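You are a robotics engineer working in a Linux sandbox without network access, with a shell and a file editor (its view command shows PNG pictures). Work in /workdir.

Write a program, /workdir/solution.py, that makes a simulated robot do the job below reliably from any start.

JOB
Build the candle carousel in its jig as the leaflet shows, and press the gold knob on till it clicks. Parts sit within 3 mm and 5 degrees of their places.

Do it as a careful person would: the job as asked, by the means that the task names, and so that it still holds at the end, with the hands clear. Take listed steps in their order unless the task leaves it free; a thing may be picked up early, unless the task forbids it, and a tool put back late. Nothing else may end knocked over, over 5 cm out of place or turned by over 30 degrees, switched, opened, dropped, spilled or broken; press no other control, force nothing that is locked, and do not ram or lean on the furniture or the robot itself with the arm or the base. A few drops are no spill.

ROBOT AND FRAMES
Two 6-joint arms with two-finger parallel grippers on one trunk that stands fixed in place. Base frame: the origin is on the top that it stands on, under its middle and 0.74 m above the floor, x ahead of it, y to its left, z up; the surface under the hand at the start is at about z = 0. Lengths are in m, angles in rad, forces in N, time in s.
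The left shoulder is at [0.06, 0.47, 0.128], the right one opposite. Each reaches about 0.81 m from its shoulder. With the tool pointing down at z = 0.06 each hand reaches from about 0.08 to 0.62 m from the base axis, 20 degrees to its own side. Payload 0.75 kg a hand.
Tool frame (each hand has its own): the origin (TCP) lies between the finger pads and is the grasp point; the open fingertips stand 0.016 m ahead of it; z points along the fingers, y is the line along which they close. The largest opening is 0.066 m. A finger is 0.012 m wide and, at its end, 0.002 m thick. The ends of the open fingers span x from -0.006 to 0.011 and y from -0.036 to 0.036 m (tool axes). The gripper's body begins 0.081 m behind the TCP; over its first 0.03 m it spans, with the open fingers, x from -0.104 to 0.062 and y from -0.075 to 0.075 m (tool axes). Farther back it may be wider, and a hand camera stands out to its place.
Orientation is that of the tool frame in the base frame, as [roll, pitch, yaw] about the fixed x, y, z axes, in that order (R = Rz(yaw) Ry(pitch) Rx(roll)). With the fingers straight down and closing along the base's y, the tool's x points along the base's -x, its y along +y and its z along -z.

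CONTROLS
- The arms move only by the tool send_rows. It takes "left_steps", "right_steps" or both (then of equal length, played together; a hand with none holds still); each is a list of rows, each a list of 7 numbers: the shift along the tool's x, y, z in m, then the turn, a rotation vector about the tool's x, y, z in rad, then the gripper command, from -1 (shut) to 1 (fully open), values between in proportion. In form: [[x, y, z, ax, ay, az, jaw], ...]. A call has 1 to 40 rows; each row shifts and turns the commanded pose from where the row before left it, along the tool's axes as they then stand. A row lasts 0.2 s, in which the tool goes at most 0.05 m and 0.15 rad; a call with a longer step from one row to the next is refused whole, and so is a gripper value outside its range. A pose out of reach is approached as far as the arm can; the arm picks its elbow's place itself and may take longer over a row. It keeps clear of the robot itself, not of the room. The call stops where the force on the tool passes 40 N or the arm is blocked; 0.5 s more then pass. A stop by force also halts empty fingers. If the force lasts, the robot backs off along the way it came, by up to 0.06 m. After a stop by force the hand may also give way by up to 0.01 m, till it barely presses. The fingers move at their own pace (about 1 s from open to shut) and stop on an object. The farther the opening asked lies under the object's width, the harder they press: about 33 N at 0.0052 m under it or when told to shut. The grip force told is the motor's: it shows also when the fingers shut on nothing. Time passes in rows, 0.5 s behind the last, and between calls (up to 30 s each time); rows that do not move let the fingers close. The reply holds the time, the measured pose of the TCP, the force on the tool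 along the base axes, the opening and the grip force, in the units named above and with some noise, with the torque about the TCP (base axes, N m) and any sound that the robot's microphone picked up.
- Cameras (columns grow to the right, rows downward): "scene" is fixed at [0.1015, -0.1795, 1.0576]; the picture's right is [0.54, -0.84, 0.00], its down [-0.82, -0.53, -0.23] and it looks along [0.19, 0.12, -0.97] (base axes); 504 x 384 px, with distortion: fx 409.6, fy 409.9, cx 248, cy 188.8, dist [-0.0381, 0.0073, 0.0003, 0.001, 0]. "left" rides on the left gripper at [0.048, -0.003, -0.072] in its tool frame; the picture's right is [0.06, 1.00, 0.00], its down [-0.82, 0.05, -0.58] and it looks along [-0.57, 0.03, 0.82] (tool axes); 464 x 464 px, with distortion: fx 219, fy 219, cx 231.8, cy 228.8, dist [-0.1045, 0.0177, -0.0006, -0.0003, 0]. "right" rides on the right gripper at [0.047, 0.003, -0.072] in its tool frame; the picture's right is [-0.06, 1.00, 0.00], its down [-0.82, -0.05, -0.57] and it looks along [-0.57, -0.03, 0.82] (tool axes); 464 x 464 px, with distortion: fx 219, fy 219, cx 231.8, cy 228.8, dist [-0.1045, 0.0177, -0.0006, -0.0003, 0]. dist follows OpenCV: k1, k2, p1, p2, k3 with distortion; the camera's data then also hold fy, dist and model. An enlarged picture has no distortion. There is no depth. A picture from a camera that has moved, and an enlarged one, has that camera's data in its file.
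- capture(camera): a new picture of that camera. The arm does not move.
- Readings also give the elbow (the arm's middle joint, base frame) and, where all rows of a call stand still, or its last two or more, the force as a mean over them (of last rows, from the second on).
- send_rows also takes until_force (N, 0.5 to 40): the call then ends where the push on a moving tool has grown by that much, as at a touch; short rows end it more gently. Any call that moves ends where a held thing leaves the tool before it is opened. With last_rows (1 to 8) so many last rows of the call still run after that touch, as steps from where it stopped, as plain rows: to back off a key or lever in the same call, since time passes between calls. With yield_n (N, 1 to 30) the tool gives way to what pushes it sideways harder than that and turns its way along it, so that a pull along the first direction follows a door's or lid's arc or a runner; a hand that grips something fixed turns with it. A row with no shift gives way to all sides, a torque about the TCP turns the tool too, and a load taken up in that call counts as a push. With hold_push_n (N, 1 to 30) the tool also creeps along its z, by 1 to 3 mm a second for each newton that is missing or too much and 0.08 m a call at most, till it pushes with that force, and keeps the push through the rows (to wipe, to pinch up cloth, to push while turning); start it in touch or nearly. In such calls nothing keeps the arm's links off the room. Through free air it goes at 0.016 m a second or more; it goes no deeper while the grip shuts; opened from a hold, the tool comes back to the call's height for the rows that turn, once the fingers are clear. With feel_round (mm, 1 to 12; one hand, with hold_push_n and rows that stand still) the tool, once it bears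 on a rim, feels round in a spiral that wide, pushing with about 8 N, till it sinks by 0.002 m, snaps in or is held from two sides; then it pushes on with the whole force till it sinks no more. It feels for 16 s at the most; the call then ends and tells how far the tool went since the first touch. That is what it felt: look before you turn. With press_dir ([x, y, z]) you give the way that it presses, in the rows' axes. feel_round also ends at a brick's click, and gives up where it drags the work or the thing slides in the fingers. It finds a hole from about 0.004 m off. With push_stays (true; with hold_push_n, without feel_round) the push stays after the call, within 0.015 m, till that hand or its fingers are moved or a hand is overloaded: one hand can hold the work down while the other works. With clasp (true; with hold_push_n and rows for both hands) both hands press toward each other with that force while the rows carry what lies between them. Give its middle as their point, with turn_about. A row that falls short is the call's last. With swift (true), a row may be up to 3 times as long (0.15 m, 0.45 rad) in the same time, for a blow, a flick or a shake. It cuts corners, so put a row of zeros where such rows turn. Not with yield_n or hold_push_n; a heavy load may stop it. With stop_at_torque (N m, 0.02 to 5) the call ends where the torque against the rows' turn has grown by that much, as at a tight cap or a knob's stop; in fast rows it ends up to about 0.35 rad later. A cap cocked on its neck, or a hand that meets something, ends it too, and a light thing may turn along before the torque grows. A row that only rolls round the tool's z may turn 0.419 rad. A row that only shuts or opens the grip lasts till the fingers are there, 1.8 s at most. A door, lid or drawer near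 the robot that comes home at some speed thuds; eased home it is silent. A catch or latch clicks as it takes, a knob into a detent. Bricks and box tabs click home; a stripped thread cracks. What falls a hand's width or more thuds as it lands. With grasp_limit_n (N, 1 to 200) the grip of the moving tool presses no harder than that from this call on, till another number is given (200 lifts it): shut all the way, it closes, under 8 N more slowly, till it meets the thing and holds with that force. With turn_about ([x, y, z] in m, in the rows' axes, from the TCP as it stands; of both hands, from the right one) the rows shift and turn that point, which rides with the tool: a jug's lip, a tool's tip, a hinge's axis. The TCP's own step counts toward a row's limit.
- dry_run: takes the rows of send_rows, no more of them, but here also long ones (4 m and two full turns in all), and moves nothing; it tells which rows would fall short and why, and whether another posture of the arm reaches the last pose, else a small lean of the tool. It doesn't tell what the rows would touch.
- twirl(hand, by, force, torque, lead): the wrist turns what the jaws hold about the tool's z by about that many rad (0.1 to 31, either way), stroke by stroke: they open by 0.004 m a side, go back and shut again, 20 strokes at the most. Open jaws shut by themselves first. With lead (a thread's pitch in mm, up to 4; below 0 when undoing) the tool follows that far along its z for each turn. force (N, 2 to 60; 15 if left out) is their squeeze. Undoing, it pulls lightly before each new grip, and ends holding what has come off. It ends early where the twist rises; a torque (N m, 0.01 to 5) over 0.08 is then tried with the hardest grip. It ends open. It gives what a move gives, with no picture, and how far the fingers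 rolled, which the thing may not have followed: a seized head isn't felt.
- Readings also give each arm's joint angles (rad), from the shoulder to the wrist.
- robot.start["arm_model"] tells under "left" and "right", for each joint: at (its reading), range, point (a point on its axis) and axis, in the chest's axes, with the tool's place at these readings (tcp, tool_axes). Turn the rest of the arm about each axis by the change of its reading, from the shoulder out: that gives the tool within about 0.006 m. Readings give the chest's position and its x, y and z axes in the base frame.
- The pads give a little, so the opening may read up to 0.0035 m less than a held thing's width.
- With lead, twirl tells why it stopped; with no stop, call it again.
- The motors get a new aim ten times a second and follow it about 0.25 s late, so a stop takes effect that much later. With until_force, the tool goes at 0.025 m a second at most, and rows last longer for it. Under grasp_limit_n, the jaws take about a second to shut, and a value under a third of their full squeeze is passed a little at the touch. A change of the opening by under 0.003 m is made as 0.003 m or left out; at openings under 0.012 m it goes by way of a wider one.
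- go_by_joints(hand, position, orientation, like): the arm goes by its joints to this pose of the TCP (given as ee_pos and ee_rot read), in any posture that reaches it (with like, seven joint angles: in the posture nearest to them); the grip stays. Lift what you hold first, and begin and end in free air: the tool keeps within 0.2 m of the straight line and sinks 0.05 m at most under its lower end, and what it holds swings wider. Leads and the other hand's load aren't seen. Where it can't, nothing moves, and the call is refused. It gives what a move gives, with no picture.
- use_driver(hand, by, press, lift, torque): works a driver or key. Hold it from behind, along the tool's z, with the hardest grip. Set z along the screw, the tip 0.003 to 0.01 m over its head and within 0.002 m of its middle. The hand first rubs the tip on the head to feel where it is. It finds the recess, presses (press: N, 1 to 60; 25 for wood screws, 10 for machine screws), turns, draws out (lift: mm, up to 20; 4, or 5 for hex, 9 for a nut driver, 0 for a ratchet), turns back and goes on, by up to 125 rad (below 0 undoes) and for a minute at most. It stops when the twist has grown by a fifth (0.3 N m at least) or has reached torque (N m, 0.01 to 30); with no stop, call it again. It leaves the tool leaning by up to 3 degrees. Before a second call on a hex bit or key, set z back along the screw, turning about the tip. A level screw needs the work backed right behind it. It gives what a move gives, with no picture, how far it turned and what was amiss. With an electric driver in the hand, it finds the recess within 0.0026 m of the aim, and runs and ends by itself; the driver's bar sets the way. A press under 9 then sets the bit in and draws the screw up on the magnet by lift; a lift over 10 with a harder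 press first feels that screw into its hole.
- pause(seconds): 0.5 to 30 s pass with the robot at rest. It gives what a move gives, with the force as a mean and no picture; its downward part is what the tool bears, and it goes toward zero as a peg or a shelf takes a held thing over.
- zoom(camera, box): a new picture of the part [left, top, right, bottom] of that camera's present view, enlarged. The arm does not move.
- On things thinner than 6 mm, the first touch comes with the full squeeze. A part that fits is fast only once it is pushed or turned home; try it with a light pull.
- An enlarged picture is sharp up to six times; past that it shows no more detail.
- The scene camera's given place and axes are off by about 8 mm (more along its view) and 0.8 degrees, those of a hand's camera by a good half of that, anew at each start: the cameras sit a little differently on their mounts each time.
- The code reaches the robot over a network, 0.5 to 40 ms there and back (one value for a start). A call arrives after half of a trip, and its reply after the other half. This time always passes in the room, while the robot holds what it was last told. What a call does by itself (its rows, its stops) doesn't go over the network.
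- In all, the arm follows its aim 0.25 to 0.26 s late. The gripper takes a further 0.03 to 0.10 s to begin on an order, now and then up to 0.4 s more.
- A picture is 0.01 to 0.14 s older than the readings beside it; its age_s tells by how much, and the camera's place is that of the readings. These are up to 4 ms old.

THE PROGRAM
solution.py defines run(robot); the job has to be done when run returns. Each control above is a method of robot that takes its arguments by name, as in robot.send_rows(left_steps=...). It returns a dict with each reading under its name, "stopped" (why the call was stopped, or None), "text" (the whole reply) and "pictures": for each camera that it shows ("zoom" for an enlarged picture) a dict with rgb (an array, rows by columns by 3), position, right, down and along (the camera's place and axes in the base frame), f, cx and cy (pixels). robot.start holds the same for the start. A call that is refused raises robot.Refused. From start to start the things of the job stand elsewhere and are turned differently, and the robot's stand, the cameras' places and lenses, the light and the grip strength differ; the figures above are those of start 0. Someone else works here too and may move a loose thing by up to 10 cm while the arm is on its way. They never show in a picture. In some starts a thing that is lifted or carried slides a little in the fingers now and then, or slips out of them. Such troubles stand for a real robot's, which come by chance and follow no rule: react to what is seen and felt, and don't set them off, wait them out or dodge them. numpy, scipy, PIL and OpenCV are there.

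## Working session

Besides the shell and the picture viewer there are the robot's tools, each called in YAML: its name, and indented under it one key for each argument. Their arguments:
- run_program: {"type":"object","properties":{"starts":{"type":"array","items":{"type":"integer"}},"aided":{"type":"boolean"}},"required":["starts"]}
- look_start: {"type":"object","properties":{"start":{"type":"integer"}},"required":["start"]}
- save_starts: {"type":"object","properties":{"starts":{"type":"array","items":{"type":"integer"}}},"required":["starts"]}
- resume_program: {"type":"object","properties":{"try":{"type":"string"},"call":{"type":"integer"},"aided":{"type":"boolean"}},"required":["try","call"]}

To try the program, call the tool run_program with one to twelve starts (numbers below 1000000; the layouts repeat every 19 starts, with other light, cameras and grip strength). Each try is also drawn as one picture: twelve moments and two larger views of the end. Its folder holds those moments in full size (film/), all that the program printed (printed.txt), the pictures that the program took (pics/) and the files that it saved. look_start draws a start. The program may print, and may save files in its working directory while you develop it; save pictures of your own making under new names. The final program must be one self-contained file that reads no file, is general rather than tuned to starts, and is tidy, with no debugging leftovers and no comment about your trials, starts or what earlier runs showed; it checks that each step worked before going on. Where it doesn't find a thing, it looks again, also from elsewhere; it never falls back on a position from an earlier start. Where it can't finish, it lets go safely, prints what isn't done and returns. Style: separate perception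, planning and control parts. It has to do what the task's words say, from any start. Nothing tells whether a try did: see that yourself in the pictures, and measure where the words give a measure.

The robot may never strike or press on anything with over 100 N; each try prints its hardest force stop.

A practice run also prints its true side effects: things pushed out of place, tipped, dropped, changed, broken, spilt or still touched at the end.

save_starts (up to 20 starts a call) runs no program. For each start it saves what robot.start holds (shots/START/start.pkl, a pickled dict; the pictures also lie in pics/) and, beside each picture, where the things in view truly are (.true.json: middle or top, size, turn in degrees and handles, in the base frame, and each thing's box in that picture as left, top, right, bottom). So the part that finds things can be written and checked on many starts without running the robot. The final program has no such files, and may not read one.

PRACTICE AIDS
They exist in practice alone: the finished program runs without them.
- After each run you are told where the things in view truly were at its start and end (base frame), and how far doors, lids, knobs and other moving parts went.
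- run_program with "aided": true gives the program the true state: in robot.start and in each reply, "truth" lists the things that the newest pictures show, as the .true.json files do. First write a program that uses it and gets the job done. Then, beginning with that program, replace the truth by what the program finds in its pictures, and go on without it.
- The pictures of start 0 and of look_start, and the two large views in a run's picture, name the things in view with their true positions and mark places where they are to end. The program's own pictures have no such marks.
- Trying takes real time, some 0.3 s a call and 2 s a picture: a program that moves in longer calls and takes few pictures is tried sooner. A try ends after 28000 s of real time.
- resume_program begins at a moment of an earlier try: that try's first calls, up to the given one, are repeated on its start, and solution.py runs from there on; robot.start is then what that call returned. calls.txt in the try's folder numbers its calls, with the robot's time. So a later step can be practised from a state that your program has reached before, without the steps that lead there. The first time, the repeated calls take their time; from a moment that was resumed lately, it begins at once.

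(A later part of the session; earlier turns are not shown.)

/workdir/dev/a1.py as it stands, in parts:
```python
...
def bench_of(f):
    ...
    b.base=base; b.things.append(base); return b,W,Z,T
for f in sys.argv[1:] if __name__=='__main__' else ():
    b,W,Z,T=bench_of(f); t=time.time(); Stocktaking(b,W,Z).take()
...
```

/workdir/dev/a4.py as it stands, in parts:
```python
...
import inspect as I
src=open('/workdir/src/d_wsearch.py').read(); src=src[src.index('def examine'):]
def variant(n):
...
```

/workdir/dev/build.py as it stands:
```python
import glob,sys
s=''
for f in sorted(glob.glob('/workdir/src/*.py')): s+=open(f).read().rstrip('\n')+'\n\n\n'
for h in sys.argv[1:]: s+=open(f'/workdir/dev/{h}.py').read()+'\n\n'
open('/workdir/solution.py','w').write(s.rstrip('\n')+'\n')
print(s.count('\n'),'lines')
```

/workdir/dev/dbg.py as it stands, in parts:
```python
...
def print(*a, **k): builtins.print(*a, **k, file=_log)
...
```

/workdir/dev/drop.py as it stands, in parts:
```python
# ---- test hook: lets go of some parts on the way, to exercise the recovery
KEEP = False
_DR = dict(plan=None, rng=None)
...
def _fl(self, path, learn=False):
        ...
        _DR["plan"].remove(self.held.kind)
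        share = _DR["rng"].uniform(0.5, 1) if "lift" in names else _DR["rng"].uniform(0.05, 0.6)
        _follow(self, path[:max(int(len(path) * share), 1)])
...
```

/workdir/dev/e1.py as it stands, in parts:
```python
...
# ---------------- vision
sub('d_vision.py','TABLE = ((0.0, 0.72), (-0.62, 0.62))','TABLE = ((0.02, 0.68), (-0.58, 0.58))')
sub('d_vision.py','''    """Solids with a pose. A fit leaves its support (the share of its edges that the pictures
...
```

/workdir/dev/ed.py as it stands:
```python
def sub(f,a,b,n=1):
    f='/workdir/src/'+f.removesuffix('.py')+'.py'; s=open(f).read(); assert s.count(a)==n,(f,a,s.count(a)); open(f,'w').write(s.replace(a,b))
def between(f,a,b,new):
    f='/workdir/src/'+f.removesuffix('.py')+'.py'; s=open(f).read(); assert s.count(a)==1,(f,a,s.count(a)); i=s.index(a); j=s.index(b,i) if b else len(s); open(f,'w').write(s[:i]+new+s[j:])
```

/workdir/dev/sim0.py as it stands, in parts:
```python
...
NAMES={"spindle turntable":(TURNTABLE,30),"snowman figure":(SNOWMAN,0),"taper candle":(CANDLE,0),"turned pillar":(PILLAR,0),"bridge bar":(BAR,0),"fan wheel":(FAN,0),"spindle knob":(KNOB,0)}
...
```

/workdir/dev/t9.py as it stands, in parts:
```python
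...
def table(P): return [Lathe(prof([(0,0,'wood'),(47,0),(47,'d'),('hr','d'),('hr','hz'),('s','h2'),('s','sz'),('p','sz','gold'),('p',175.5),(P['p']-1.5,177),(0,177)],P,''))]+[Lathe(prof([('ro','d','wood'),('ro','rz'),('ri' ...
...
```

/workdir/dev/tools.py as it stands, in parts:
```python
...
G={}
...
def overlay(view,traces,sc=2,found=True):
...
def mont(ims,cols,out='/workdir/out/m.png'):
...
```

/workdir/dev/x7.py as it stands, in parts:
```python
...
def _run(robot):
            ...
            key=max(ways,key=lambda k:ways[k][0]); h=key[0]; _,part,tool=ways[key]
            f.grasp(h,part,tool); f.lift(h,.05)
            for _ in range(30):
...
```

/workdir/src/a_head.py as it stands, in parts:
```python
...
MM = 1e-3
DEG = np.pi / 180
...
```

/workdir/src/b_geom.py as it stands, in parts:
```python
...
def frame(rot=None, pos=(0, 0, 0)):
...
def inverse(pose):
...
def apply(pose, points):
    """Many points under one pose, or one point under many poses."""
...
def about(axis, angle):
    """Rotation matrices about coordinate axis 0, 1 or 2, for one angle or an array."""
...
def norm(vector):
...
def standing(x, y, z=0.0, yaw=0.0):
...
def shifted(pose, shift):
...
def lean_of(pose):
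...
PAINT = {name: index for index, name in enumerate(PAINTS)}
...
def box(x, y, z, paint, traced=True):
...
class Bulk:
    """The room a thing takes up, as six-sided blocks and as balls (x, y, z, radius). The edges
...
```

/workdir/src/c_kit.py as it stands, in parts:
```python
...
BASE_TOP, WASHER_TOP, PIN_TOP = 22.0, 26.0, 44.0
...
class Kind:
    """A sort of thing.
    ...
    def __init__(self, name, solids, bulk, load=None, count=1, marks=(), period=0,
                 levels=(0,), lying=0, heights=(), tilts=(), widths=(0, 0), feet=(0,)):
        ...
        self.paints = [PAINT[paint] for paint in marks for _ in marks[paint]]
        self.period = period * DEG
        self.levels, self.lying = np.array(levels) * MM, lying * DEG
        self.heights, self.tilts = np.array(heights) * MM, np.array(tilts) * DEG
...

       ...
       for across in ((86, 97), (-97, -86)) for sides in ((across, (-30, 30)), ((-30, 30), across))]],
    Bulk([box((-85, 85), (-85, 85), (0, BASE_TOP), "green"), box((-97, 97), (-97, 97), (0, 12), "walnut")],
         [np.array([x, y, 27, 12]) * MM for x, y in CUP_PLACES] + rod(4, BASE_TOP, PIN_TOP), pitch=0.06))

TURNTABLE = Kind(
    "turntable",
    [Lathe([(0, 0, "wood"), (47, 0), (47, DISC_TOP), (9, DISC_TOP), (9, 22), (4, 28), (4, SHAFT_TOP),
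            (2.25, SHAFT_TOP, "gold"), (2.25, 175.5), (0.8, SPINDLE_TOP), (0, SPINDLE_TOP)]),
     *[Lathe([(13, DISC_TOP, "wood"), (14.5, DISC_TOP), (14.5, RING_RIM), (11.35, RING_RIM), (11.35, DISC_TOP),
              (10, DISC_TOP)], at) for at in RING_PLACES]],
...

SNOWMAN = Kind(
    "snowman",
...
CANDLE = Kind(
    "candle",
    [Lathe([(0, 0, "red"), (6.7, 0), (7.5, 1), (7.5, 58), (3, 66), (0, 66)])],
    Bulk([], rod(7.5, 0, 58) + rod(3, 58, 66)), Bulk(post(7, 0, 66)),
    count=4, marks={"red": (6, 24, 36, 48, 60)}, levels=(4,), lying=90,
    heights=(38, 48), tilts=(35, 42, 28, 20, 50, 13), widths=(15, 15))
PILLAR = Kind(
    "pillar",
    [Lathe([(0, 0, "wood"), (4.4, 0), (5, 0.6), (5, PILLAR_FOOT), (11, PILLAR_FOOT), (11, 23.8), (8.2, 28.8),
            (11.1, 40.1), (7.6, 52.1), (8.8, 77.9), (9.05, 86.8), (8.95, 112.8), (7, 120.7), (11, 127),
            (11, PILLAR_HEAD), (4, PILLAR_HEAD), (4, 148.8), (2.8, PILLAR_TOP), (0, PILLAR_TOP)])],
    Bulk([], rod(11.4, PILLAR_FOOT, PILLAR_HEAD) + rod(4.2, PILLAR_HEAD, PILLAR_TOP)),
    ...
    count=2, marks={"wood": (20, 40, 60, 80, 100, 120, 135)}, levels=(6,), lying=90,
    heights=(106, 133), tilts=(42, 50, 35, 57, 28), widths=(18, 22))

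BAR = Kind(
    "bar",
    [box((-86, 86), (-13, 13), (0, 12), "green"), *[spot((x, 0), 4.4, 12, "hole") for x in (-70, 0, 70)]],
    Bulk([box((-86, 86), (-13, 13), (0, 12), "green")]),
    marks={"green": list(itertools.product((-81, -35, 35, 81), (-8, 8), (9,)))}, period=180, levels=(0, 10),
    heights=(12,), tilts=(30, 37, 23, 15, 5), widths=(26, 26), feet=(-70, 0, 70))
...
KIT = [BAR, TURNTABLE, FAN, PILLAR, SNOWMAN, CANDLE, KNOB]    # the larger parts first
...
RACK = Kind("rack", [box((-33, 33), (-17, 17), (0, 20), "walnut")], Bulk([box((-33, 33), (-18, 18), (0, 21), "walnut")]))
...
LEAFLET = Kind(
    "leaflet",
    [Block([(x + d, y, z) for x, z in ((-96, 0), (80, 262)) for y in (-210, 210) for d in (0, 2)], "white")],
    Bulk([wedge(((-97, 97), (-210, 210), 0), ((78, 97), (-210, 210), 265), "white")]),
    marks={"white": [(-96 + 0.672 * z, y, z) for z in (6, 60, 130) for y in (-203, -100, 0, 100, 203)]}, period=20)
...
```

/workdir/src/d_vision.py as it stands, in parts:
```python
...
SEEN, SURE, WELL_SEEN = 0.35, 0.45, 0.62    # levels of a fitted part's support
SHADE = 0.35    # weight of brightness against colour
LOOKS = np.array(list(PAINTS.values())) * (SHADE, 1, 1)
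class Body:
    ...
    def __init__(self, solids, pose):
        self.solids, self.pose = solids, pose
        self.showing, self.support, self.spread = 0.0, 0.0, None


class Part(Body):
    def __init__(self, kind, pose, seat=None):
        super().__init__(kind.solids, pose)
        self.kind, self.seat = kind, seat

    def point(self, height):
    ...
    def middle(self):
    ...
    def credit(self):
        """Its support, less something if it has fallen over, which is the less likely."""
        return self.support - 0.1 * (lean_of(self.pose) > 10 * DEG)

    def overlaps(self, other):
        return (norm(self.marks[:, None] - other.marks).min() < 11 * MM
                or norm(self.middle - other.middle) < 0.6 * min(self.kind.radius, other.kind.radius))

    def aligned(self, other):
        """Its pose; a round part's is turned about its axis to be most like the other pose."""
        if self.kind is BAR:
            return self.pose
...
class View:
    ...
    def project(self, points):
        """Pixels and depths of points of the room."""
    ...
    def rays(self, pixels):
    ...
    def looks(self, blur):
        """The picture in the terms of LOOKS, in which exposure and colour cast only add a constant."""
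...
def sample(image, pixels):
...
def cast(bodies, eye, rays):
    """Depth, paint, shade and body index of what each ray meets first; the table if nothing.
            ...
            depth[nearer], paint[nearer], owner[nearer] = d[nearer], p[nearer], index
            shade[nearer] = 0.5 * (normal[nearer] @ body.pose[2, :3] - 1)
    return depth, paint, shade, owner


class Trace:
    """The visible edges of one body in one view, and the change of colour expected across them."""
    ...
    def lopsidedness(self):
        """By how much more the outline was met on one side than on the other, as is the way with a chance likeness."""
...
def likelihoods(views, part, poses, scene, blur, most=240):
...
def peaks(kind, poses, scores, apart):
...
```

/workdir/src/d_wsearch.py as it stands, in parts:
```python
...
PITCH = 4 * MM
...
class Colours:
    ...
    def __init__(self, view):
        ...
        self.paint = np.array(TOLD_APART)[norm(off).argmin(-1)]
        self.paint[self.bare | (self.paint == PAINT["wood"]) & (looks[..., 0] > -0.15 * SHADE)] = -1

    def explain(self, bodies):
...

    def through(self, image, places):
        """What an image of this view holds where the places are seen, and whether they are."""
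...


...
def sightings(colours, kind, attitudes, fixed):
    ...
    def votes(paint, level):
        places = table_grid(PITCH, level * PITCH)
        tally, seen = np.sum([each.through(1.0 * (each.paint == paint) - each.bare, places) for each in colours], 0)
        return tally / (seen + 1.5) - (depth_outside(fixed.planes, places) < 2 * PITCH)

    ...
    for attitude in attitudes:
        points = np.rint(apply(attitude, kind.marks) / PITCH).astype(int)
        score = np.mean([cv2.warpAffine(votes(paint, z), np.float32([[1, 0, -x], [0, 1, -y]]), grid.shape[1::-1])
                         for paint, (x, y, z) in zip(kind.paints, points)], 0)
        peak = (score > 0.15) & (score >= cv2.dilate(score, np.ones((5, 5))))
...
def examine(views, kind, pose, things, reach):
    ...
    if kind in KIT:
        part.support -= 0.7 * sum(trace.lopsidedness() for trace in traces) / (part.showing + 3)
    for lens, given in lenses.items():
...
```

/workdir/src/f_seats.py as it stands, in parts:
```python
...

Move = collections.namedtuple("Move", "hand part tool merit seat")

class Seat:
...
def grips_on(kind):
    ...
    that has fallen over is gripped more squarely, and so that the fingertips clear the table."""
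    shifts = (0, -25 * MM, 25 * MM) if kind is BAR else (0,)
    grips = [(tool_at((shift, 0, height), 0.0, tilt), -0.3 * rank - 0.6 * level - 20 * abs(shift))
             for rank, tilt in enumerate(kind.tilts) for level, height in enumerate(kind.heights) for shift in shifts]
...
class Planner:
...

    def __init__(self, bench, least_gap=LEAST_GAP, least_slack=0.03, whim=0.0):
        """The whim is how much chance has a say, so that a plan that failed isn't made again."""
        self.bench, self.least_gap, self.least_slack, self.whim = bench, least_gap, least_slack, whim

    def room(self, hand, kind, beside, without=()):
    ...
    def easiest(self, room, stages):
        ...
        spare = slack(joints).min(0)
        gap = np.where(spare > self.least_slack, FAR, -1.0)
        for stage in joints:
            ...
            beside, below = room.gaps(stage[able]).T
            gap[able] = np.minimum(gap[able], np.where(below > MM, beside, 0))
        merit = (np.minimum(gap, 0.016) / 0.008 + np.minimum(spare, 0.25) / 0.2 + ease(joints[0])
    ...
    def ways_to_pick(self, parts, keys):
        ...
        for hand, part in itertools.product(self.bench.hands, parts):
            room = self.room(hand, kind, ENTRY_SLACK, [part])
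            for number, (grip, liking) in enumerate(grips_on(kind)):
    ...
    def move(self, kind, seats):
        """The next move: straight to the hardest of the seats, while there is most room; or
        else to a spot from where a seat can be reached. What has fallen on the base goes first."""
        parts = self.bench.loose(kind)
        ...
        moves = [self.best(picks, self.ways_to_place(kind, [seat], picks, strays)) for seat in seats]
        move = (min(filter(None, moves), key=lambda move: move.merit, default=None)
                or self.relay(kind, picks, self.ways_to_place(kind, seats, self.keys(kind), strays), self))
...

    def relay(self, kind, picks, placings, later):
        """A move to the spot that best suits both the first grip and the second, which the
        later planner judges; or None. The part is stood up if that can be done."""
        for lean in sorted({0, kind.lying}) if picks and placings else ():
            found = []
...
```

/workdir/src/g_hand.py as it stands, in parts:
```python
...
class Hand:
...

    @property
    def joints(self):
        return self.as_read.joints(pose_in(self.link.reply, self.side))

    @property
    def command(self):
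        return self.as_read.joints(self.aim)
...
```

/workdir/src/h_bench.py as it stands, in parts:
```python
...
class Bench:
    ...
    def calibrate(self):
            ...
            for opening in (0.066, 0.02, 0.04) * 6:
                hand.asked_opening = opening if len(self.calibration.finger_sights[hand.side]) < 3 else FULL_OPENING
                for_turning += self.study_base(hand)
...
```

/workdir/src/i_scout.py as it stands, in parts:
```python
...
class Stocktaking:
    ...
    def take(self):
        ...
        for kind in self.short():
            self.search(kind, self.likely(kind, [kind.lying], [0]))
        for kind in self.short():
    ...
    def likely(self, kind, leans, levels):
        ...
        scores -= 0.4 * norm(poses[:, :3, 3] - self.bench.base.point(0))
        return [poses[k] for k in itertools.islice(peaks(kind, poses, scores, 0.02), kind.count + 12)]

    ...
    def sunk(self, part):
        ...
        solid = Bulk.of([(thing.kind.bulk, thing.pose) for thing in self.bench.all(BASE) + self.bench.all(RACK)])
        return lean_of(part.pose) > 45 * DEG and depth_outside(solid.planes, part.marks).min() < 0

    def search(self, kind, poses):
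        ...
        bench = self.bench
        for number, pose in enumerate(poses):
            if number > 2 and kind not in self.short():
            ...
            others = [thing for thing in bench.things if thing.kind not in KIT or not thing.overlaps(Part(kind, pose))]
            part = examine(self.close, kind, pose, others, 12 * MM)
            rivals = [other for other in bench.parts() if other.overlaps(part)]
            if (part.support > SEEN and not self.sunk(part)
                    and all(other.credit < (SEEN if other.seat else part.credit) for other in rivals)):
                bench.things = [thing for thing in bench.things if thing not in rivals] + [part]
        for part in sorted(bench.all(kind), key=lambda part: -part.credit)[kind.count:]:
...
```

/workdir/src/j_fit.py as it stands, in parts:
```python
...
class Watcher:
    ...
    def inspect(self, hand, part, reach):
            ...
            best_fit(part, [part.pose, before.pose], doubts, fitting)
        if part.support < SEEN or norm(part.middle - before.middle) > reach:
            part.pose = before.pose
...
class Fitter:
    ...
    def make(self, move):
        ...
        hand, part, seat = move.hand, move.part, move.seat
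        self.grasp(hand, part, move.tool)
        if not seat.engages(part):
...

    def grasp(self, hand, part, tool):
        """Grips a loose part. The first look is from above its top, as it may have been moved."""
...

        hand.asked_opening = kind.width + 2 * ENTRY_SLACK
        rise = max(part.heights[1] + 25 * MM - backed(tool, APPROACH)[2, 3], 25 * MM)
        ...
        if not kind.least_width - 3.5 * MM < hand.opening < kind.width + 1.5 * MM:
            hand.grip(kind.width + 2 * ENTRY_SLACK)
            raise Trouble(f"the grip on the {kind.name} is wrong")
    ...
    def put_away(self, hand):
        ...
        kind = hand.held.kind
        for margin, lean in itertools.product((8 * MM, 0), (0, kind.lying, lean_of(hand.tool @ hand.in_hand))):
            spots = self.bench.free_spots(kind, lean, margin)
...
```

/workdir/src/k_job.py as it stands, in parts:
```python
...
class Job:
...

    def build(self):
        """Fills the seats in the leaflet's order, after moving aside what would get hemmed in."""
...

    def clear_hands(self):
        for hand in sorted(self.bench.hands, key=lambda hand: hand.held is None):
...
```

```bash
cd /workdir/dev; cat > b4.py <<'E'
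from a1 import *
def truth(f):
    T=pickle.load(open(os.path.dirname(f)+'/truth.pkl','rb')); out=[]
    for t in T[::-1]:
        for x in (t['things'] if isinstance(t,dict) else t or []):
            if x['name'] in NAMES and not any(o['name']==x['name'] and norm(np.subtract(o['centre'],x['centre']))<.012 for o in out): out.append(x)
    return out
def lying_truth(f,b,Z):
    c=f+'.lying'
    if os.path.exists(c): return [Part(PILLAR,p) for p in pickle.load(open(c,'rb'))]
    off=b.base.point(0)-(.33,round((b.base.point(0)[1]-.02)/.05)*.05+.02,0); out=[]
    for x in truth(f):
        if 'pillar' in x['name'] and x['tilt']>30:
            r=[]
            for dy in (0,90,180,270):
                p=standing(0,0,0,(x['yaw']+dy)*DEG)@frame(about(1,x['tilt']*DEG)); p=shifted(p,np.array(x['centre'])+off-apply(p,PILLAR.centre))
                r.append(examine(Z,PILLAR,p,[b.base],.004))
            print(x['centre'],x['tilt'],[round(q.support,2) for q in r]); out.append(max(r,key=lambda q:q.support))
    pickle.dump([p.pose for p in out],open(c,'wb')); return out
FS=[sorted(glob.glob(f'/workdir/runs/031_start{n}/round*.pkl'))[-1] for n in (1,2,4,7)]
if __name__=='__main__':
  ims=[]
  for f in FS:
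    b,W,Z,T=bench_of(f)
    for p in lying_truth(f,b,Z):
        v=nearest(Z,p)[0]; t=Trace(v,p,[b.base]); t.search(3); im=overlay(v,[t],1); c=np.clip(v.project(p.middle)[0].astype(int),150,314); ims.append(im[c[1]-150:c[1]+150,c[0]-150:c[0]+150])
  mont(ims,4)
E
python3 b4.py
```

```text
[0.454, 0.019, 0.023] 79 [np.float64(0.03), np.float64(0.05), np.float64(0.02), np.float64(0.07)]
[0.242, 0.165, 0.011] 90 [np.float64(0.1), np.float64(0.16), np.float64(0.06), np.float64(0.18)]
[0.191, 0.005, 0.018] 97 [np.float64(0.04), np.float64(0.11), np.float64(0.07), np.float64(0.08)]
[0.481, -0.005, 0.011] 90 [np.float64(0.01), np.float64(0.21), np.float64(0.01), np.float64(0.17)]
[0.526, 0.025, 0.018] 96 [np.float64(0.07), np.float64(0.04), np.float64(0.05), np.float64(0.04)]
[0.282, 0.147, 0.011] 90 [np.float64(0.02), np.float64(0.2), np.float64(0.03), np.float64(0.17)]
[0.136, 0.066, 0.011] 90 [np.float64(0.0), np.float64(0.17), np.float64(0.0), np.float64(0.21)]
[0.392, 0.041, 0.011] 90 [np.float64(0.08), np.float64(0.23), np.float64(0.11), np.float64(0.17)]
```

View /workdir/out/m.png

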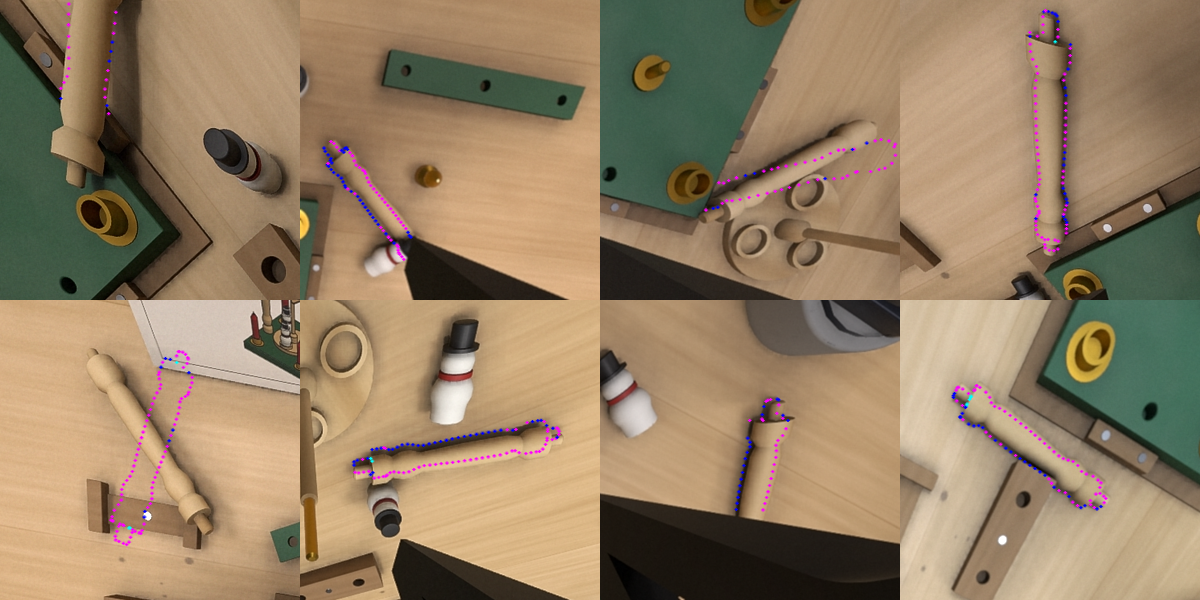

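```bash
cd /workdir/dev; rm ../runs/031_*/*.lying; cat > e3.py <<'E'
from ed import *
sub('d_vision','''        self.showing, self.support, self.spread = 0.0, 0.0, None

''','''        self.showing, self.support, self.spread = 0.0, 0.0, None

    def shadow(self, places):
        """The share of the light that it takes from places on the table."""
        return 0.0

''')
sub('d_vision','''        return self.support - 0.1 * (lean_of(self.pose) > 10 * DEG)
''','''        return self.support - 0.1 * (lean_of(self.pose) > 10 * DEG)

    def shadow(self, places):
        if lean_of(self.pose) < FALLEN:
            return 0.0
        along = np.clip(apply(inverse(self.pose), places)[:, 2:], 0, self.kind.height)
        away = self.point(0) + along * self.pose[:3, 2] - places
        return SHG * self.kind.least_width / 2 * away[:, 2] / np.maximum(norm(away), MM) ** 2
''')
sub('d_vision','''            shade[nearer] = 0.5 * (normal[nearer] @ body.pose[2, :3] - 1)
''','''            shade[nearer] = 0.5 * (normal[nearer] @ body.pose[2, :3] - 1)
    places = eye + rays[owner < 0] * np.minimum(depth[owner < 0], 9)[:, None]
    shade[owner < 0] = np.log(1 - np.clip(sum(body.shadow(places) for body in bodies), 0, 0.7))
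''')
sub('d_vision','''SHADE = 0.35 ''','''FALLEN = 45 * DEG    # a part that leans more has fallen over
SHG = 1.2
SHADE = 0.35 ''')
sub('i_scout','lean_of(part.pose) > 45 * DEG','lean_of(part.pose) > FALLEN')
sub('../dev/b4','''            for dy in (0,90,180,270):
                p=standing(0,0,0,(x['yaw']+dy)*DEG)@frame(about(1,x['tilt']*DEG)); p=shifted(p,np.array(x['centre'])+off-apply(p,PILLAR.centre))
                r.append(examine(Z,PILLAR,p,[b.base],.004))
''','''            def P(h):
                p=standing(0,0,0,h*DEG)@frame(about(1,x['tilt']*DEG)); return shifted(p,np.array(x['centre'])+off-apply(p,PILLAR.centre))
            vs=nearest(Z,Part(PILLAR,P(0)))[:6]; h=max(range(0,360,3),key=lambda h:likelihoods(vs,Part(PILLAR,P(h)),P(h)[None],[b.base],2.)[0])
            r=[examine(Z,PILLAR,P(k),[b.base],.004) for k in (h,h+180)]
''')
E
python3 e3.py; time python3 b4.py | sed 's/np.float64//g'
```

```text
[0.454, 0.019, 0.023] 79 [(0.51), (0.11)]
[0.242, 0.165, 0.011] 90 [(0.54), (0.39)]
[0.191, 0.005, 0.018] 97 [(0.68), (0.43)]
[0.481, -0.005, 0.011] 90 [(0.36), (0.55)]
[0.526, 0.025, 0.018] 96 [(0.59), (0.41)]
[0.282, 0.147, 0.011] 90 [(0.53), (0.38)]
[0.136, 0.066, 0.011] 90 [(0.32), (0.28)]
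[0.392, 0.041, 0.011] 90 [(0.46), (0.37)]
real	0m50.378s
user	0m50.087s
sys	0m0.451s
```

View /workdir/out/m.png

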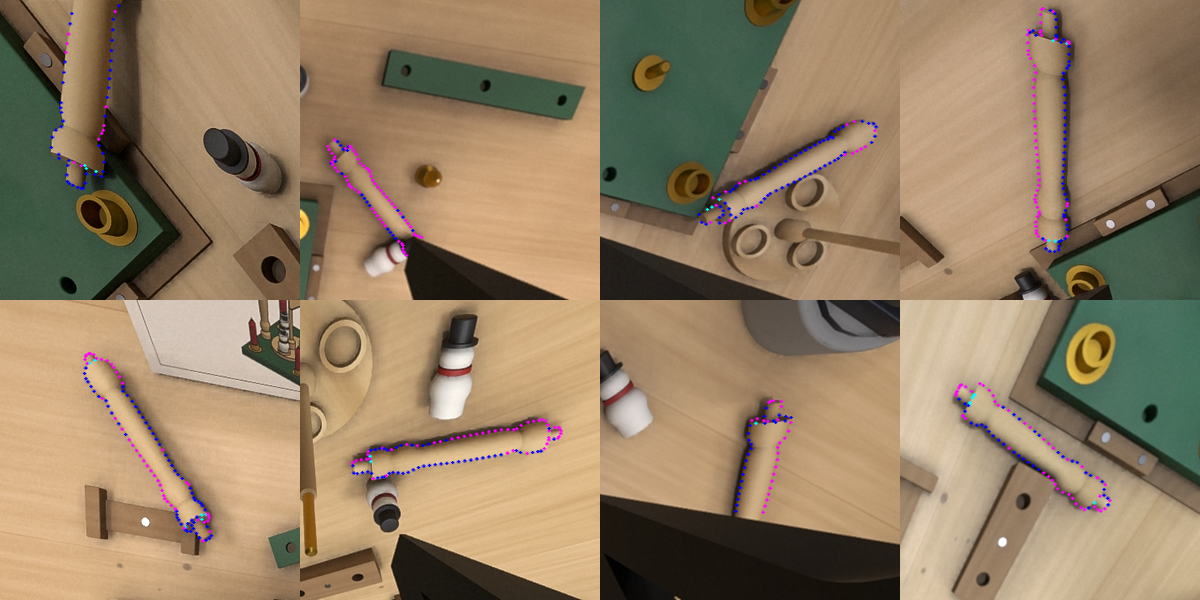

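```bash
cd /workdir/dev; cat > b5.py <<'E'
from b4 import *
import tools
D=[]
for f in FS:
    b,W,Z,T=bench_of(f); D+=[(b,Z,p) for p in lying_truth(f,b,Z)]
rows=[]
for b,Z,p in D:
    for v in nearest(Z,p)[:8]:
        t=Trace(v,p,[b.base])
        if not len(t.points): continue
        o=t.outside!=0; n=t.normals*t.outside[:,None]
        # outside=+1: side0 (minus normal) is the body
        L=lambda k: sample(v.looks(0.8)[...,0].copy(),(t.pixels+k*n)[None])[0]/SHADE
        d=cast([b.base,p],v.eye,v.rays(t.pixels+2*n)); i=cast([b.base,p],v.eye,v.rays(t.pixels-2*n))
        tab=L(40)
        ok=o&(d[3]<0)
        rows+=list(np.c_[d[2],i[2],L(2)-tab,L(-2)-tab,L(5)-tab,L(-5)-tab][ok])
R=np.array(rows); print(len(R))
for lo,hi in zip((-2,-1.1,-.9,-.7,-.5,-.35,-.2),(-1.1,-.9,-.7,-.5,-.35,-.2,.1)):
    m=(R[:,0]>lo)&(R[:,0]<=hi); d=R[m,3]-R[m,2]; print(lo,m.sum(),np.median(R[m],0),'in-out',np.percentile(d,[15,50,85]))
E
python3 b5.py
```

```text
3612
-2 417 [-1.2  -0.34 -0.63 -0.37 -0.4  -0.16] in-out [-0.06  0.29  0.63]
-1.1 417 [-0.99 -0.33 -0.59 -0.34 -0.36 -0.09] in-out [-0.08  0.26  0.49]
-0.9 604 [-0.8  -0.31 -0.38 -0.25 -0.21 -0.06] in-out [-0.06  0.14  0.35]
-0.7 743 [-0.59 -0.22 -0.23 -0.11 -0.15  0.01] in-out [-0.04  0.13  0.4 ]
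-0.5 826 [-0.42 -0.13 -0.14 -0.04 -0.11  0.04] in-out [-0.04  0.1   0.28]
-0.35 514 [-0.29 -0.08 -0.09  0.02 -0.07  0.04] in-out [-0.06  0.08  0.22]
-0.2 91 [-0.17 -0.05 -0.02 -0.01 -0.01  0.04] in-out [-0.21  0.02  0.11]
```

```bash
cd /workdir/dev; cat > b6.py <<'E'
from b4 import *
import tools
D=[]
for f in FS:
    b,W,Z,T=bench_of(f); D+=[(b,Z,p) for p in lying_truth(f,b,Z)]
for g in map(float,sys.argv[1:]):
    tools.G['SHG']=g; o=[]
    for b,Z,p in D:
        fl=p.pose@frame(about(1,np.pi),(0,0,PILLAR.height))
        r=[examine(Z,PILLAR,shifted(q,(.003,-.003,0)),[b.base],.006) for q in (p.pose,fl)]
        o.append(f'{r[0].support:.2f}/{r[1].support:.2f} z{r[0].middle[2]/MM:.0f}')
    print(g,' '.join(o),flush=True)
E
python3 b6.py 1.2 2.5 & python3 b6.py 1.8 5; wait
```

```text
1.2 0.51/0.41 z23 0.52/0.35 z11 0.69/0.43 z19 0.40/0.36 z11 0.57/0.42 z19 0.57/0.38 z11 0.29/0.27 z12 0.43/0.37 z13
1.8 0.50/0.41 z23 0.19/0.19 z10 0.62/0.40 z19 0.30/0.29 z11 0.56/0.44 z19 0.43/0.27 z11 0.23/0.22 z12 0.25/0.30 z13
2.5 0.47/0.37 z23 0.12/0.14 z11 0.48/0.35 z19 0.22/0.19 z11 0.43/0.33 z19 0.26/0.22 z12 0.15/0.14 z12 0.21/0.22 z13
5.0 0.36/0.25 z23 0.10/0.12 z11 0.35/0.29 z19 0.17/0.15 z11 0.20/0.19 z19 0.20/0.19 z12 0.12/0.11 z13 0.19/0.20 z14
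```

```bash
cd /workdir/dev; python3 b6.py 0.6 1.0 & python3 b6.py 0.8 1.4; wait; cat > b7.py <<'E'
from b4 import *
import tools
Trace.lopsidedness=lambda s:0
exec(open('b6.py').read().split('import tools')[1])
E
python3 b7.py 0.8 1.8 & python3 b7.py 1.2 2.5; wait
```

```text
0.8 0.49/0.39 z23 0.47/0.39 z11 0.48/0.34 z18 0.38/0.38 z11 0.35/0.29 z17 0.57/0.42 z11 0.29/0.33 z11 0.30/0.39 z12
0.6 0.47/0.35 z23 0.15/0.37 z14 0.14/0.14 z21 0.31/0.32 z8 0.09/0.11 z26 0.27/0.34 z6 0.26/0.06 z10 0.25/0.32 z7
1.4 0.51/0.41 z23 0.45/0.30 z11 0.69/0.44 z19 0.34/0.34 z11 0.63/0.46 z19 0.54/0.36 z11 0.27/0.25 z12 0.38/0.34 z13
1.0 0.50/0.40 z23 0.54/0.38 z11 0.63/0.42 z19 0.39/0.37 z11 0.44/0.40 z18 0.61/0.43 z11 0.30/0.29 z12 0.42/0.39 z13
1.2 0.61/0.46 z23 0.57/0.39 z11 0.74/0.50 z19 0.55/0.43 z11 0.63/0.48 z19 0.65/0.43 z11 0.46/0.36 z12 0.53/0.42 z13
0.8 0.54/0.43 z23 0.54/0.44 z11 0.55/0.41 z18 0.51/0.43 z11 0.43/0.34 z17 0.64/0.46 z11 0.45/0.39 z11 0.43/0.43 z12
1.8 0.62/0.47 z23 0.27/0.24 z10 0.67/0.45 z19 0.45/0.37 z11 0.62/0.49 z19 0.49/0.32 z11 0.38/0.29 z12 0.37/0.34 z13
2.5 0.60/0.45 z23 0.20/0.20 z11 0.55/0.38 z19 0.38/0.31 z11 0.52/0.41 z19 0.38/0.30 z12 0.31/0.24 z12 0.34/0.30 z13
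```

```bash
cd /workdir/dev; cat > e3.py <<'E'
from ed import *
sub('d_vision','SHG = 1.2\n','')
sub('d_vision','SHG * self.kind.least_width / 2 *','0.6 * self.kind.least_width *')
sub('c_kit','''        self.period = period * DEG
''','''        self.period, self.fallen = period * DEG, self
''')
sub('c_kit','''    heights=(106, 133), tilts=(42, 50, 35, 57, 28), widths=(18, 22))
''','''    heights=(106, 133), tilts=(42, 50, 35, 57, 28), widths=(18, 22))
# A fallen pillar is as bright as the table, and shows by the shadows along its two sides.
PILLAR.fallen = Kind("pillar", [], PILLAR.load, marks={
    "table": range(25, 130, 20), "wood": list(itertools.product((6,), (-11, 11), range(20, 135, 28)))})
''')
sub('d_wsearch','''        self.paint[self.bare | (self.paint == PAINT["wood"]) & (looks[..., 0] > -0.15 * SHADE)] = -1
''','''        self.paint[self.bare | (self.paint == PAINT["wood"]) & (looks[..., 0] > -0.15 * SHADE)] = PAINT["table"]
''')
sub('d_wsearch','''    def through(self, image''','''    def vote(self, paint):
        """For each pixel, whether it speaks for or against a thing of that paint."""
        return 1.0 * (self.paint == paint) - (self.paint != paint if paint == PAINT["table"] else self.bare)

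    def through(self, image''')
sub('d_wsearch','each.through(1.0 * (each.paint == paint) - each.bare, places)','each.through(each.vote(paint), places)')
sub('d_wsearch','''        points = np.rint(apply(attitude, kind.marks) / PITCH).astype(int)
''','''        look = kind.fallen if lean_of(attitude) > FALLEN else kind
        points = np.rint(apply(attitude, look.marks) / PITCH).astype(int)
''')
sub('d_wsearch','zip(kind.paints, points)','zip(look.paints, points)')
E
python3 e3.py; cat > b8.py <<'E'
from b4 import *
for f in sys.argv[1:] and [FS[int(k)] for k in sys.argv[1:]]:
    b,W,Z,T=bench_of(f); L=lying_truth(f,b,Z); S=pickle.load(open(f,'rb')); K={k.name:k for k in KIT+[RACK,LEAFLET]}
    b.things=[b.base]+[Part(K[n],p) for n,p,s in S['things'] if n in K and n!='pillar' and (n!='rack' or p[0,3]>.43)]
    st=Stocktaking(b,W,Z); st.account(b.things)
    for leans,levels in (([PILLAR.lying],[0]),(np.arange(78,103,12)*DEG,np.arange(0,20,8)*MM)):
        t=time.time(); poses,scores=sightings(st.colours,PILLAR,attitudes_of(PILLAR,leans,levels),b.fixtures()); scores-=0.4*norm(poses[:,:3,3]-b.base.point(0))
        ks=list(itertools.islice(peaks(PILLAR,poses,scores,.02),300)); o=[]
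        for p in L:
            d=[apart(PILLAR,poses[k],p.pose) for k in ks]; r=[i for i,x in enumerate(d) if x<.016]
            o.append(f'rank {r[0]} s{scores[ks[r[0]]]:.2f} d{d[r[0]]/MM:.0f}' if r else f'none {min(d)/MM:.0f}')
        print(f[-22:-14],len(leans),f'{time.time()-t:.0f}s top {scores[ks[0]]:.2f}',o,flush=True)
E
python3 b8.py 0 1 & python3 b8.py 2 3; wait
```

```text
1_start1 1 1s top 0.44 ['none 28', 'rank 0 s0.44 d2']
1_start4 1 1s top 0.39 ['none 18', 'rank 0 s0.39 d4']
1_start1 3 8s top 0.48 ['rank 4 s0.41 d4', 'rank 1 s0.44 d2']
1_start4 3 12s top 0.51 ['rank 0 s0.51 d13', 'rank 5 s0.39 d13']
1_start2 1 1s top 0.45 ['none 20', 'rank 0 s0.45 d4']
1_start7 1 1s top 0.54 ['rank 0 s0.54 d7', 'rank 2 s0.50 d8']
1_start2 3 10s top 0.46 ['rank 0 s0.46 d15', 'rank 1 s0.45 d4']
1_start7 3 8s top 0.54 ['rank 0 s0.54 d10', 'rank 2 s0.52 d11']
```

```bash
cd /workdir/dev; cat > e3.py <<'E'
from ed import *
sub('i_scout','''            part = examine(self.close, kind, pose, others, 12 * MM)
''','''            part = examine(self.close, kind, pose, others, 12 * MM)
            if kind in (CANDLE, PILLAR) and lean_of(pose) > FALLEN and part.support > SEEN / 2:
                end_for_end = examine(self.close, kind, part.pose @ frame(about(1, np.pi), 2 * kind.centre), others, 4 * MM)
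                part = max(part, end_for_end, key=lambda part: part.support)
''')
E
python3 e3.py; cat > b9.py <<'E'
from b4 import *
import tools
ex=tools.G['examine']; LOG=[]; lo=Trace.lopsidedness; acc=[0]
def l2(s): r=lo(s); acc[0]+=r; return r
Trace.lopsidedness=l2
def ex2(views,kind,pose,things,reach):
    acc[0]=0; p=ex(views,kind,pose,things,reach)
    if kind in (PILLAR,TURNTABLE) and lean_of(p.pose)>FALLEN: LOG.append((Part(kind,p.pose),p.support,p.support+.7*acc[0]/(p.showing+3),p.showing))
    return p
tools.G['examine']=ex2
for a in sys.argv[1:]:
    f=FS[int(a)] if len(a)==1 else a; LOG.clear(); t=time.time()
    b,W,Z,T=bench_of(f); L=lying_truth(f,b,Z) if len(a)==1 else []; PILLAR.count=3
    Stocktaking(b,W,Z).take()
    def tag(p): return 'T' if any(apart(PILLAR,p.pose,q.pose)<.006 for q in L) else 'f' if any(norm(p.middle-q.middle)<.03 for q in L) else 'g'
    o={}
    for p,s,raw,sh in sorted(LOG,key=lambda r:-r[2]):
        if p.kind is PILLAR: o.setdefault(tag(p),[]).append(f'{s:.2f}/{raw:.2f}/{sh:.0f}')
    print(f[-22:-14],f'{time.time()-t:.0f}s',{k:' '.join(v[:3]) if k!='T' else ' '.join(v[:1]+v[-1:]) for k,v in sorted(o.items())},'kept',[f'{tag(p)}{p.support:.2f}' for p in b.all(PILLAR)],flush=True)
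E
python3 b9.py 0 1 ../runs/027_start41/round01*.pkl & python3 b9.py 2 3 ../runs/027_start46/round01*.pkl; wait
```

```text
1_start4 112s {'T': '0.58/0.66/485 0.58/0.64/579', 'f': '0.43/0.49/474 0.43/0.48/474 0.37/0.44/465', 'g': '0.13/0.20/499 0.07/0.20/575 0.09/0.12/475'} kept ['T0.58', 'T0.61']
1_start1 195s {'T': '0.52/0.57/533 0.48/0.54/535', 'f': '0.37/0.41/562 0.37/0.41/504 0.36/0.40/560', 'g': '0.22/0.28/473 0.20/0.25/518 0.17/0.23/483'} kept ['T0.52']
1_start2 95s {'T': '0.64/0.72/505 0.52/0.63/529', 'f': '0.45/0.53/481 0.43/0.51/471 0.35/0.44/517', 'g': '0.09/0.13/184 0.06/0.11/601 0.06/0.10/207'} kept ['T0.56', 'T0.64']
1_start7 185s {'T': '0.39/0.53/466 0.23/0.41/529', 'f': '0.36/0.42/407 0.36/0.42/408 0.36/0.41/405', 'g': '0.19/0.27/404 0.22/0.26/450 0.15/0.19/484'} kept ['T0.39', 'T0.36']
_start41 65s {'g': '0.21/0.28/77 0.16/0.21/84 0.13/0.20/110'} kept ['g0.48', 'g0.60']
_start46 65s {'g': '0.12/0.18/142 0.09/0.15/108 0.10/0.14/91'} kept ['g0.52', 'g0.67']
```

```bash
cd /workdir/dev; cat > e3.py <<'E'
from ed import *
sub('d_wsearch','part.support -= 0.7 * sum(trace.lopsidedness() for trace in traces) / (part.showing + 3)',
 '''part.support -= (0.3 if part.fallen else 0.7) * sum(trace.lopsidedness() for trace in traces) / (part.showing + 3)''')
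sub('d_vision','''    @property
    def credit(self):''','''    @property
    def fallen(self):
        return lean_of(self.pose) > FALLEN

    @property
    def credit(self):''')
sub('d_vision','        if lean_of(self.pose) < FALLEN:\n','        if not self.fallen:\n')
sub('i_scout','lean_of(part.pose) > FALLEN and depth','part.fallen and depth')
sub('i_scout','''        return [poses[k] for k in itertools.islice(peaks(kind, poses, scores, 0.02), kind.count + 12)]''','''        return [poses[k] for k in itertools.islice(peaks(kind, poses, scores, 0.02), 100)]''')
between('i_scout','        for number, pose in enumerate(poses):','            rivals =','''        fresh = (guess for guess in map(functools.partial(Part, kind), poses)
                 if not any(part.support > SURE and part.overlaps(guess) for part in bench.all(kind)))
        for number, guess in enumerate(itertools.islice(fresh, kind.count + 12)):
            if number > 2 and kind not in self.short():
                break
            others = [thing for thing in bench.things if thing.kind not in KIT or not thing.overlaps(guess)]
            part = examine(self.close, kind, guess.pose, others, 12 * MM)
            if kind in (CANDLE, PILLAR) and part.fallen and part.support > 0.7 * SEEN:
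                end_for_end = examine(self.close, kind, part.pose @ frame(about(1, np.pi), 2 * kind.centre), others, 4 * MM)
                part = max(part, end_for_end, key=lambda part: part.support)
''')
E
python3 e3.py; cat > b9.py <<'E'
from b4 import *
import tools
ex=tools.G['examine']; LOG=[]
def ex2(views,kind,pose,things,reach):
    p=ex(views,kind,pose,things,reach); q=Part(kind,p.pose); q.support=p.support; LOG.append(q); return p
tools.G['examine']=ex2
for k in KIT: k.count+=1
for a in sys.argv[1:]:
    f=FS[int(a)] if len(a)==1 else a; LOG.clear(); t=time.time()
    b,W,Z,T=bench_of(f); off=b.base.point(0)-(.33,round((b.base.point(0)[1]-.02)/.05)*.05+.02,0)
    C=[(NAMES[x['name']][0],np.array(x['centre'])+off) for x in truth(f)] if len(a)==1 else [(p.kind,p.middle) for p in T]
    Stocktaking(b,W,Z).take()
    real=lambda p,r:any(k is p.kind and norm(c-p.middle)<r for k,c in C)
    gh=sorted([p for p in LOG if p.kind in KIT and not real(p,.04)],key=lambda p:-p.support)[:4]
    print(f[-22:-14],f'{time.time()-t:.0f}s','ghosts',[f'{p.kind.name[:2]}{p.support:.2f}/{lean_of(p.pose)/DEG:.0f}' for p in gh],'kept',' '.join(f'{p.kind.name[:2]}{p.support:.2f}{"" if real(p,.008) else "?"}' for p in b.parts() if not p.upright or not real(p,.008)),len(b.parts()),flush=True)
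E
timeout 570 python3 b9.py 0 1  & timeout 570 python3 b9.py 2 3; wait
```

```text
1_start1 265s ghosts ['pi0.34/90', 'sn0.33/93', 'pi0.28/90', 'sn0.25/94'] kept pi0.51 sn0.92 ca0.92 tu0.59 12
1_start4 311s ghosts ['sn0.31/97', 'sn0.30/96', 'sn0.30/94', 'sn0.26/0'] kept pi0.63 pi0.61 sn0.85 ca0.98 kn0.88 13
1_start2 259s ghosts ['sn0.43/96', 'ba0.35/0', 'sn0.27/95', 'fa0.21/0'] kept pi0.58 pi0.66 sn0.81 ca0.97 kn0.92 13
1_start7 258s ghosts ['ba0.45/0', 'sn0.29/94', 'sn0.27/95', 'sn0.24/97'] kept pi0.47 pi0.43 sn0.84 ca0.96 kn0.88 tu0.63 13
```

```bash
cd /workdir/dev; cat > e3.py <<'E'
from ed import *
sub('i_scout','self.search(kind, self.likely(kind, [kind.lying], [0]))','self.search(kind, self.likely(kind, np.unique(np.abs(kind.lying + np.array([-11, 0, 11]) * DEG)), (0, 0.008, 0.016)))')
sub('c_kit','''        self.period, self.fallen = period * DEG, self
''','''        self.period, self.fallen, self.rests = period * DEG, self, sorted({0, lying * DEG})
''')
sub('c_kit','''# A fallen pillar is''','''PILLAR.rests = [PILLAR.lying]    # it would topple off its peg
# A fallen pillar is''')
sub('f_seats','for lean in sorted({0, kind.lying}) if','for lean in kind.rests if')
sub('j_fit','(0, kind.lying, lean_of(hand.tool @ hand.in_hand))','(*kind.rests, lean_of(hand.tool @ hand.in_hand))')
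E
python3 e3.py; cd ..; grep -n -E "turntable|stock|!!!" runs/030_start52/log.txt | sed -n 14,44p | sed 's/  */ /g' | cut -c1-130
```

```text
74:stock 10 views cpu 100 t=390 call 218
89:stock 16 views cpu 113 t=471 call 251
104:stock 22 views cpu 129 t=544 call 284
120:!!!!! a turntable is nowhere to be seen @ move call 284
121:Mishap: a turntable is nowhere to be seen.
126:stock 10 views cpu 65 t=638 call 340
141: turntable [159.68 257.85 47.66] lean 104.7 yaw -175 sup 0.64
142:stock 16 views cpu 13 t=712 call 373
157: turntable [159.67 257.87 47.47] lean 104.7 yaw -175 sup 0.61
159:===== turntable left Seat [159.67 257.87 47.47] -> [331.56 23.47 26. ] tilt 41 merit 1.5 t=712 call 373
160: fit 26 fitting: turntable 0.64 [-0.1 -4.15 2.65 0.34 -0.12 -0.53]
161:inspect turntable [159.57 253.73 50.12] lean 104.4 yaw -176 sup 0.64 moved 5.8
162: fit 27 fitting: turntable 0.62 [ 0.62 -1.45 0.98 -0.3 0.07 0.09]
163:inspect turntable [160.19 252.27 51.1 ] lean 104.7 yaw -176 sup 0.62 moved 1.9
166: fit 28 fitting: turntable 0.83 [-2.4 1.96 -3.93 0.48 -0.15 -0.49]
167:!!!!! the turntable isn't where it was @ inspect call 383
168:Mishap: the turntable isn't where it was.
173:stock 10 views cpu 123 t=815 call 440
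188: turntable [159.53 257.79 47.56] lean 104.6 yaw 171 sup 0.50
189:stock 16 views cpu 111 t=899 call 474
204: turntable [159.78 257.62 47.37] lean 104.7 yaw -175 sup 0.54
205:stock 22 views cpu 124 t=972 call 506
220: turntable [159.81 257.51 47.33] lean 104.7 yaw -175 sup 0.54
222:===== turntable left Seat [159.81 257.51 47.33] -> [331.56 23.47 26. ] tilt 29 merit 3.3 t=972 call 506
223: fit 29 fitting: turntable 0.40 [ 7.46 -0.58 -0.41 -0.12 0.03 0.09]
224: fit 30 fitting: turntable 0.40 [ 7.31 -1.21 -0.36 -0.02 0.01 0.06]
225: fit 31 fitting: turntable 0.51 [-1.48 -5.88 1.92 2.95 -0.73 -1.37]
226:inspect turntable [158.34 251.63 49.25] lean 101.6 yaw -180 sup 0.51 moved 12.4
227: fit 32 fitting: turntable 0.66 [ 1.05 2.08 0.5 -2.53 0.58 0.84]
228:inspect turntable [159.39 253.72 49.75] lean 104.2 yaw -176 sup 0.66 moved 7.6
231: fit 33 fitting: turntable 0.72 [-0.75 0.36 -1.18 0.05 -0.02 -0.11]
```

```bash
cd /workdir/dev; cat > e3.py <<'E'
from ed import *
sub('j_fit','''        if part.support < SEEN or norm(part.middle - before.middle) > reach:''',
 '''        if part.support < SEEN or norm(part.middle - before.middle) > reach + 8 * MM * (part.support > WELL_SEEN):''')
sub('c_kit','''    Bulk([box((-85, 85), (-85, 85), (0, BASE_TOP), "green"), box((-97, 97), (-97, 97), (0, 12), "walnut")],
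''','''    Bulk([box((-85, 85), (-85, 85), (0, BASE_TOP), "green"), box((-97, 97), (-97, 97), (0, 4), "walnut"),
          box((-97, 97), (-30, 30), (0, 12), "walnut"), box((-30, 30), (-97, 97), (0, 12), "walnut")],
''')
sub('c_kit','''SNOWMAN = Kind(''','''TURNTABLE.fallen = Kind("turntable", [], TURNTABLE.load, marks={
    "wood": [*itertools.product((-25, 25), (-25, 25), (4,)), 20, 70], "gold": (148, 158, 168)})

SNOWMAN = Kind(''')
sub('f_seats','(0, -25 * MM, 25 * MM) if kind is BAR','np.array([0, -25, 25, -50, 50, -75, 75]) * MM if kind is BAR')
sub('f_seats','-0.6 * level' if 0 else '- 20 * abs(shift))','- 800 * shift ** 2)')
sub('f_seats','''"hand part tool merit seat"''','''"hand part tool opening merit seat"''')
sub('f_seats','''    def __init__(self, bench, least_gap=LEAST_GAP, least_slack=0.03, whim=0.0):
        """The whim is how much chance has a say, so that a plan that failed isn't made again."""
        self.bench, self.least_gap, self.least_slack, self.whim = bench, least_gap, least_slack, whim
''','''    def __init__(self, bench, least_gap=LEAST_GAP, entry_slack=ENTRY_SLACK, least_slack=0.03, whim=0.0):
        """The whim is how much chance has a say, so that a plan that failed isn't made again."""
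        self.bench, self.least_gap, self.entry_slack = bench, least_gap, entry_slack
        self.least_slack, self.whim = least_slack, whim
''')
sub('f_seats','self.room(hand, kind, ENTRY_SLACK, [part])','self.room(hand, kind, self.entry_slack, [part])')
between('f_seats','        move = (min(filter(None','    def relay(','''        return (min(filter(None, moves), key=lambda move: move.merit, default=None)
                or self.relay(kind, picks, self.ways_to_place(kind, seats, self.keys(kind), strays), Planner(self.bench)))

    def best(self, picks, placings):
        both = [key for key in picks if key in placings]
        if not both:
            return None
        key = max(both, key=lambda key: picks[key][0] + placings[key][0])
        _, part, tool = picks[key]
        return Move(key[0], part, tool, part.kind.width + 2 * self.entry_slack, *placings[key])

''')
sub('f_seats','''else to a spot from where a seat can be reached. What has fallen on the base goes first."""''','''else to a spot from where a seat can be reached; or None. What has fallen on the base goes first."""''')
sub('j_fit','''        self.grasp(hand, part, move.tool)''','''        self.grasp(hand, part, move.tool, move.opening)''')
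sub('j_fit','''    def grasp(self, hand, part, tool):''','''    def grasp(self, hand, part, tool, opening):''')
sub('j_fit','''        hand.asked_opening = kind.width + 2 * ENTRY_SLACK''','''        hand.asked_opening = opening''')
sub('j_fit','''            hand.grip(kind.width + 2 * ENTRY_SLACK)''','''            hand.grip(opening)''')
between('k_job','    def build(self):','    def clear_hands','''    def plan(self, kind, seats):
        """The next move. The margins are made narrower only where there is no other way."""
        while self.late_parts:
            if move := Planner(self.bench).move_aside(self.late_parts.pop(0)):
                return move
        for gap, beside in ((LEAST_GAP, ENTRY_SLACK), (2 * MM, 6 * MM), (0.5 * MM, 4 * MM), (-1.5 * MM, 3 * MM)):
            if move := Planner(self.bench, gap, beside, whim=0.3 * self.mishaps).move(kind, seats):
                return move
        raise Trouble(f"no hand can take a {kind.name} to its place")

    def build(self):
        """Fills the seats in the leaflet's order, after moving aside what would get hemmed in."""
        regrips = 0
        while step := next_step(self.bench):
            move = self.plan(*step)
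            self.seat = move.seat
            self.fitter.make(move)
            regrips, self.mishaps = (0, 0) if move.part.seat else (regrips + 1, self.mishaps)
            if regrips > MOST_REGRIPS:
                raise Trouble(f"no good grip on the {move.part.kind.name} is found")

''')
sub('f_seats','''        gap = np.where(spare > self.least_slack, FAR, -1.0)''','''        gap = np.where(spare > self.least_slack, FAR, -1.0)''')
sub('f_seats','np.where(below > MM, beside, 0))','np.where(below > MM, beside, -1))')
sub('../dev/x7','f.grasp(h,part,tool)','f.grasp(h,part,tool,kind.width+.018)')
E
python3 e3.py; cd ..; sed -i 's/^KEEP = False/KEEP = True/; s/^DROP_KINDS, DROP_N = .*/DROP_KINDS, DROP_N = [TURNTABLE, SNOWMAN, CANDLE, PILLAR, PILLAR, BAR, FAN, KNOB], 4/' dev/drop.py; sed -i 's/rng.uniform(0.05, 0.6)/rng.uniform(0.05, 0.7)/; s/_DR\["rng"\].uniform(0.05, 0.6)/_DR["rng"].uniform(0.05, 0.7)/' dev/drop.py; python3 dev/build.py dbg lg drop; python3 dev/lint.py | grep -v 'unused local'
```

```text
2813 lines
unused top ['spot']
unused methods []
unread attrs []
unknown attrs ['DOUBT', 'merit', 'reshape']
long lines 5 max 137 lines 2645
```

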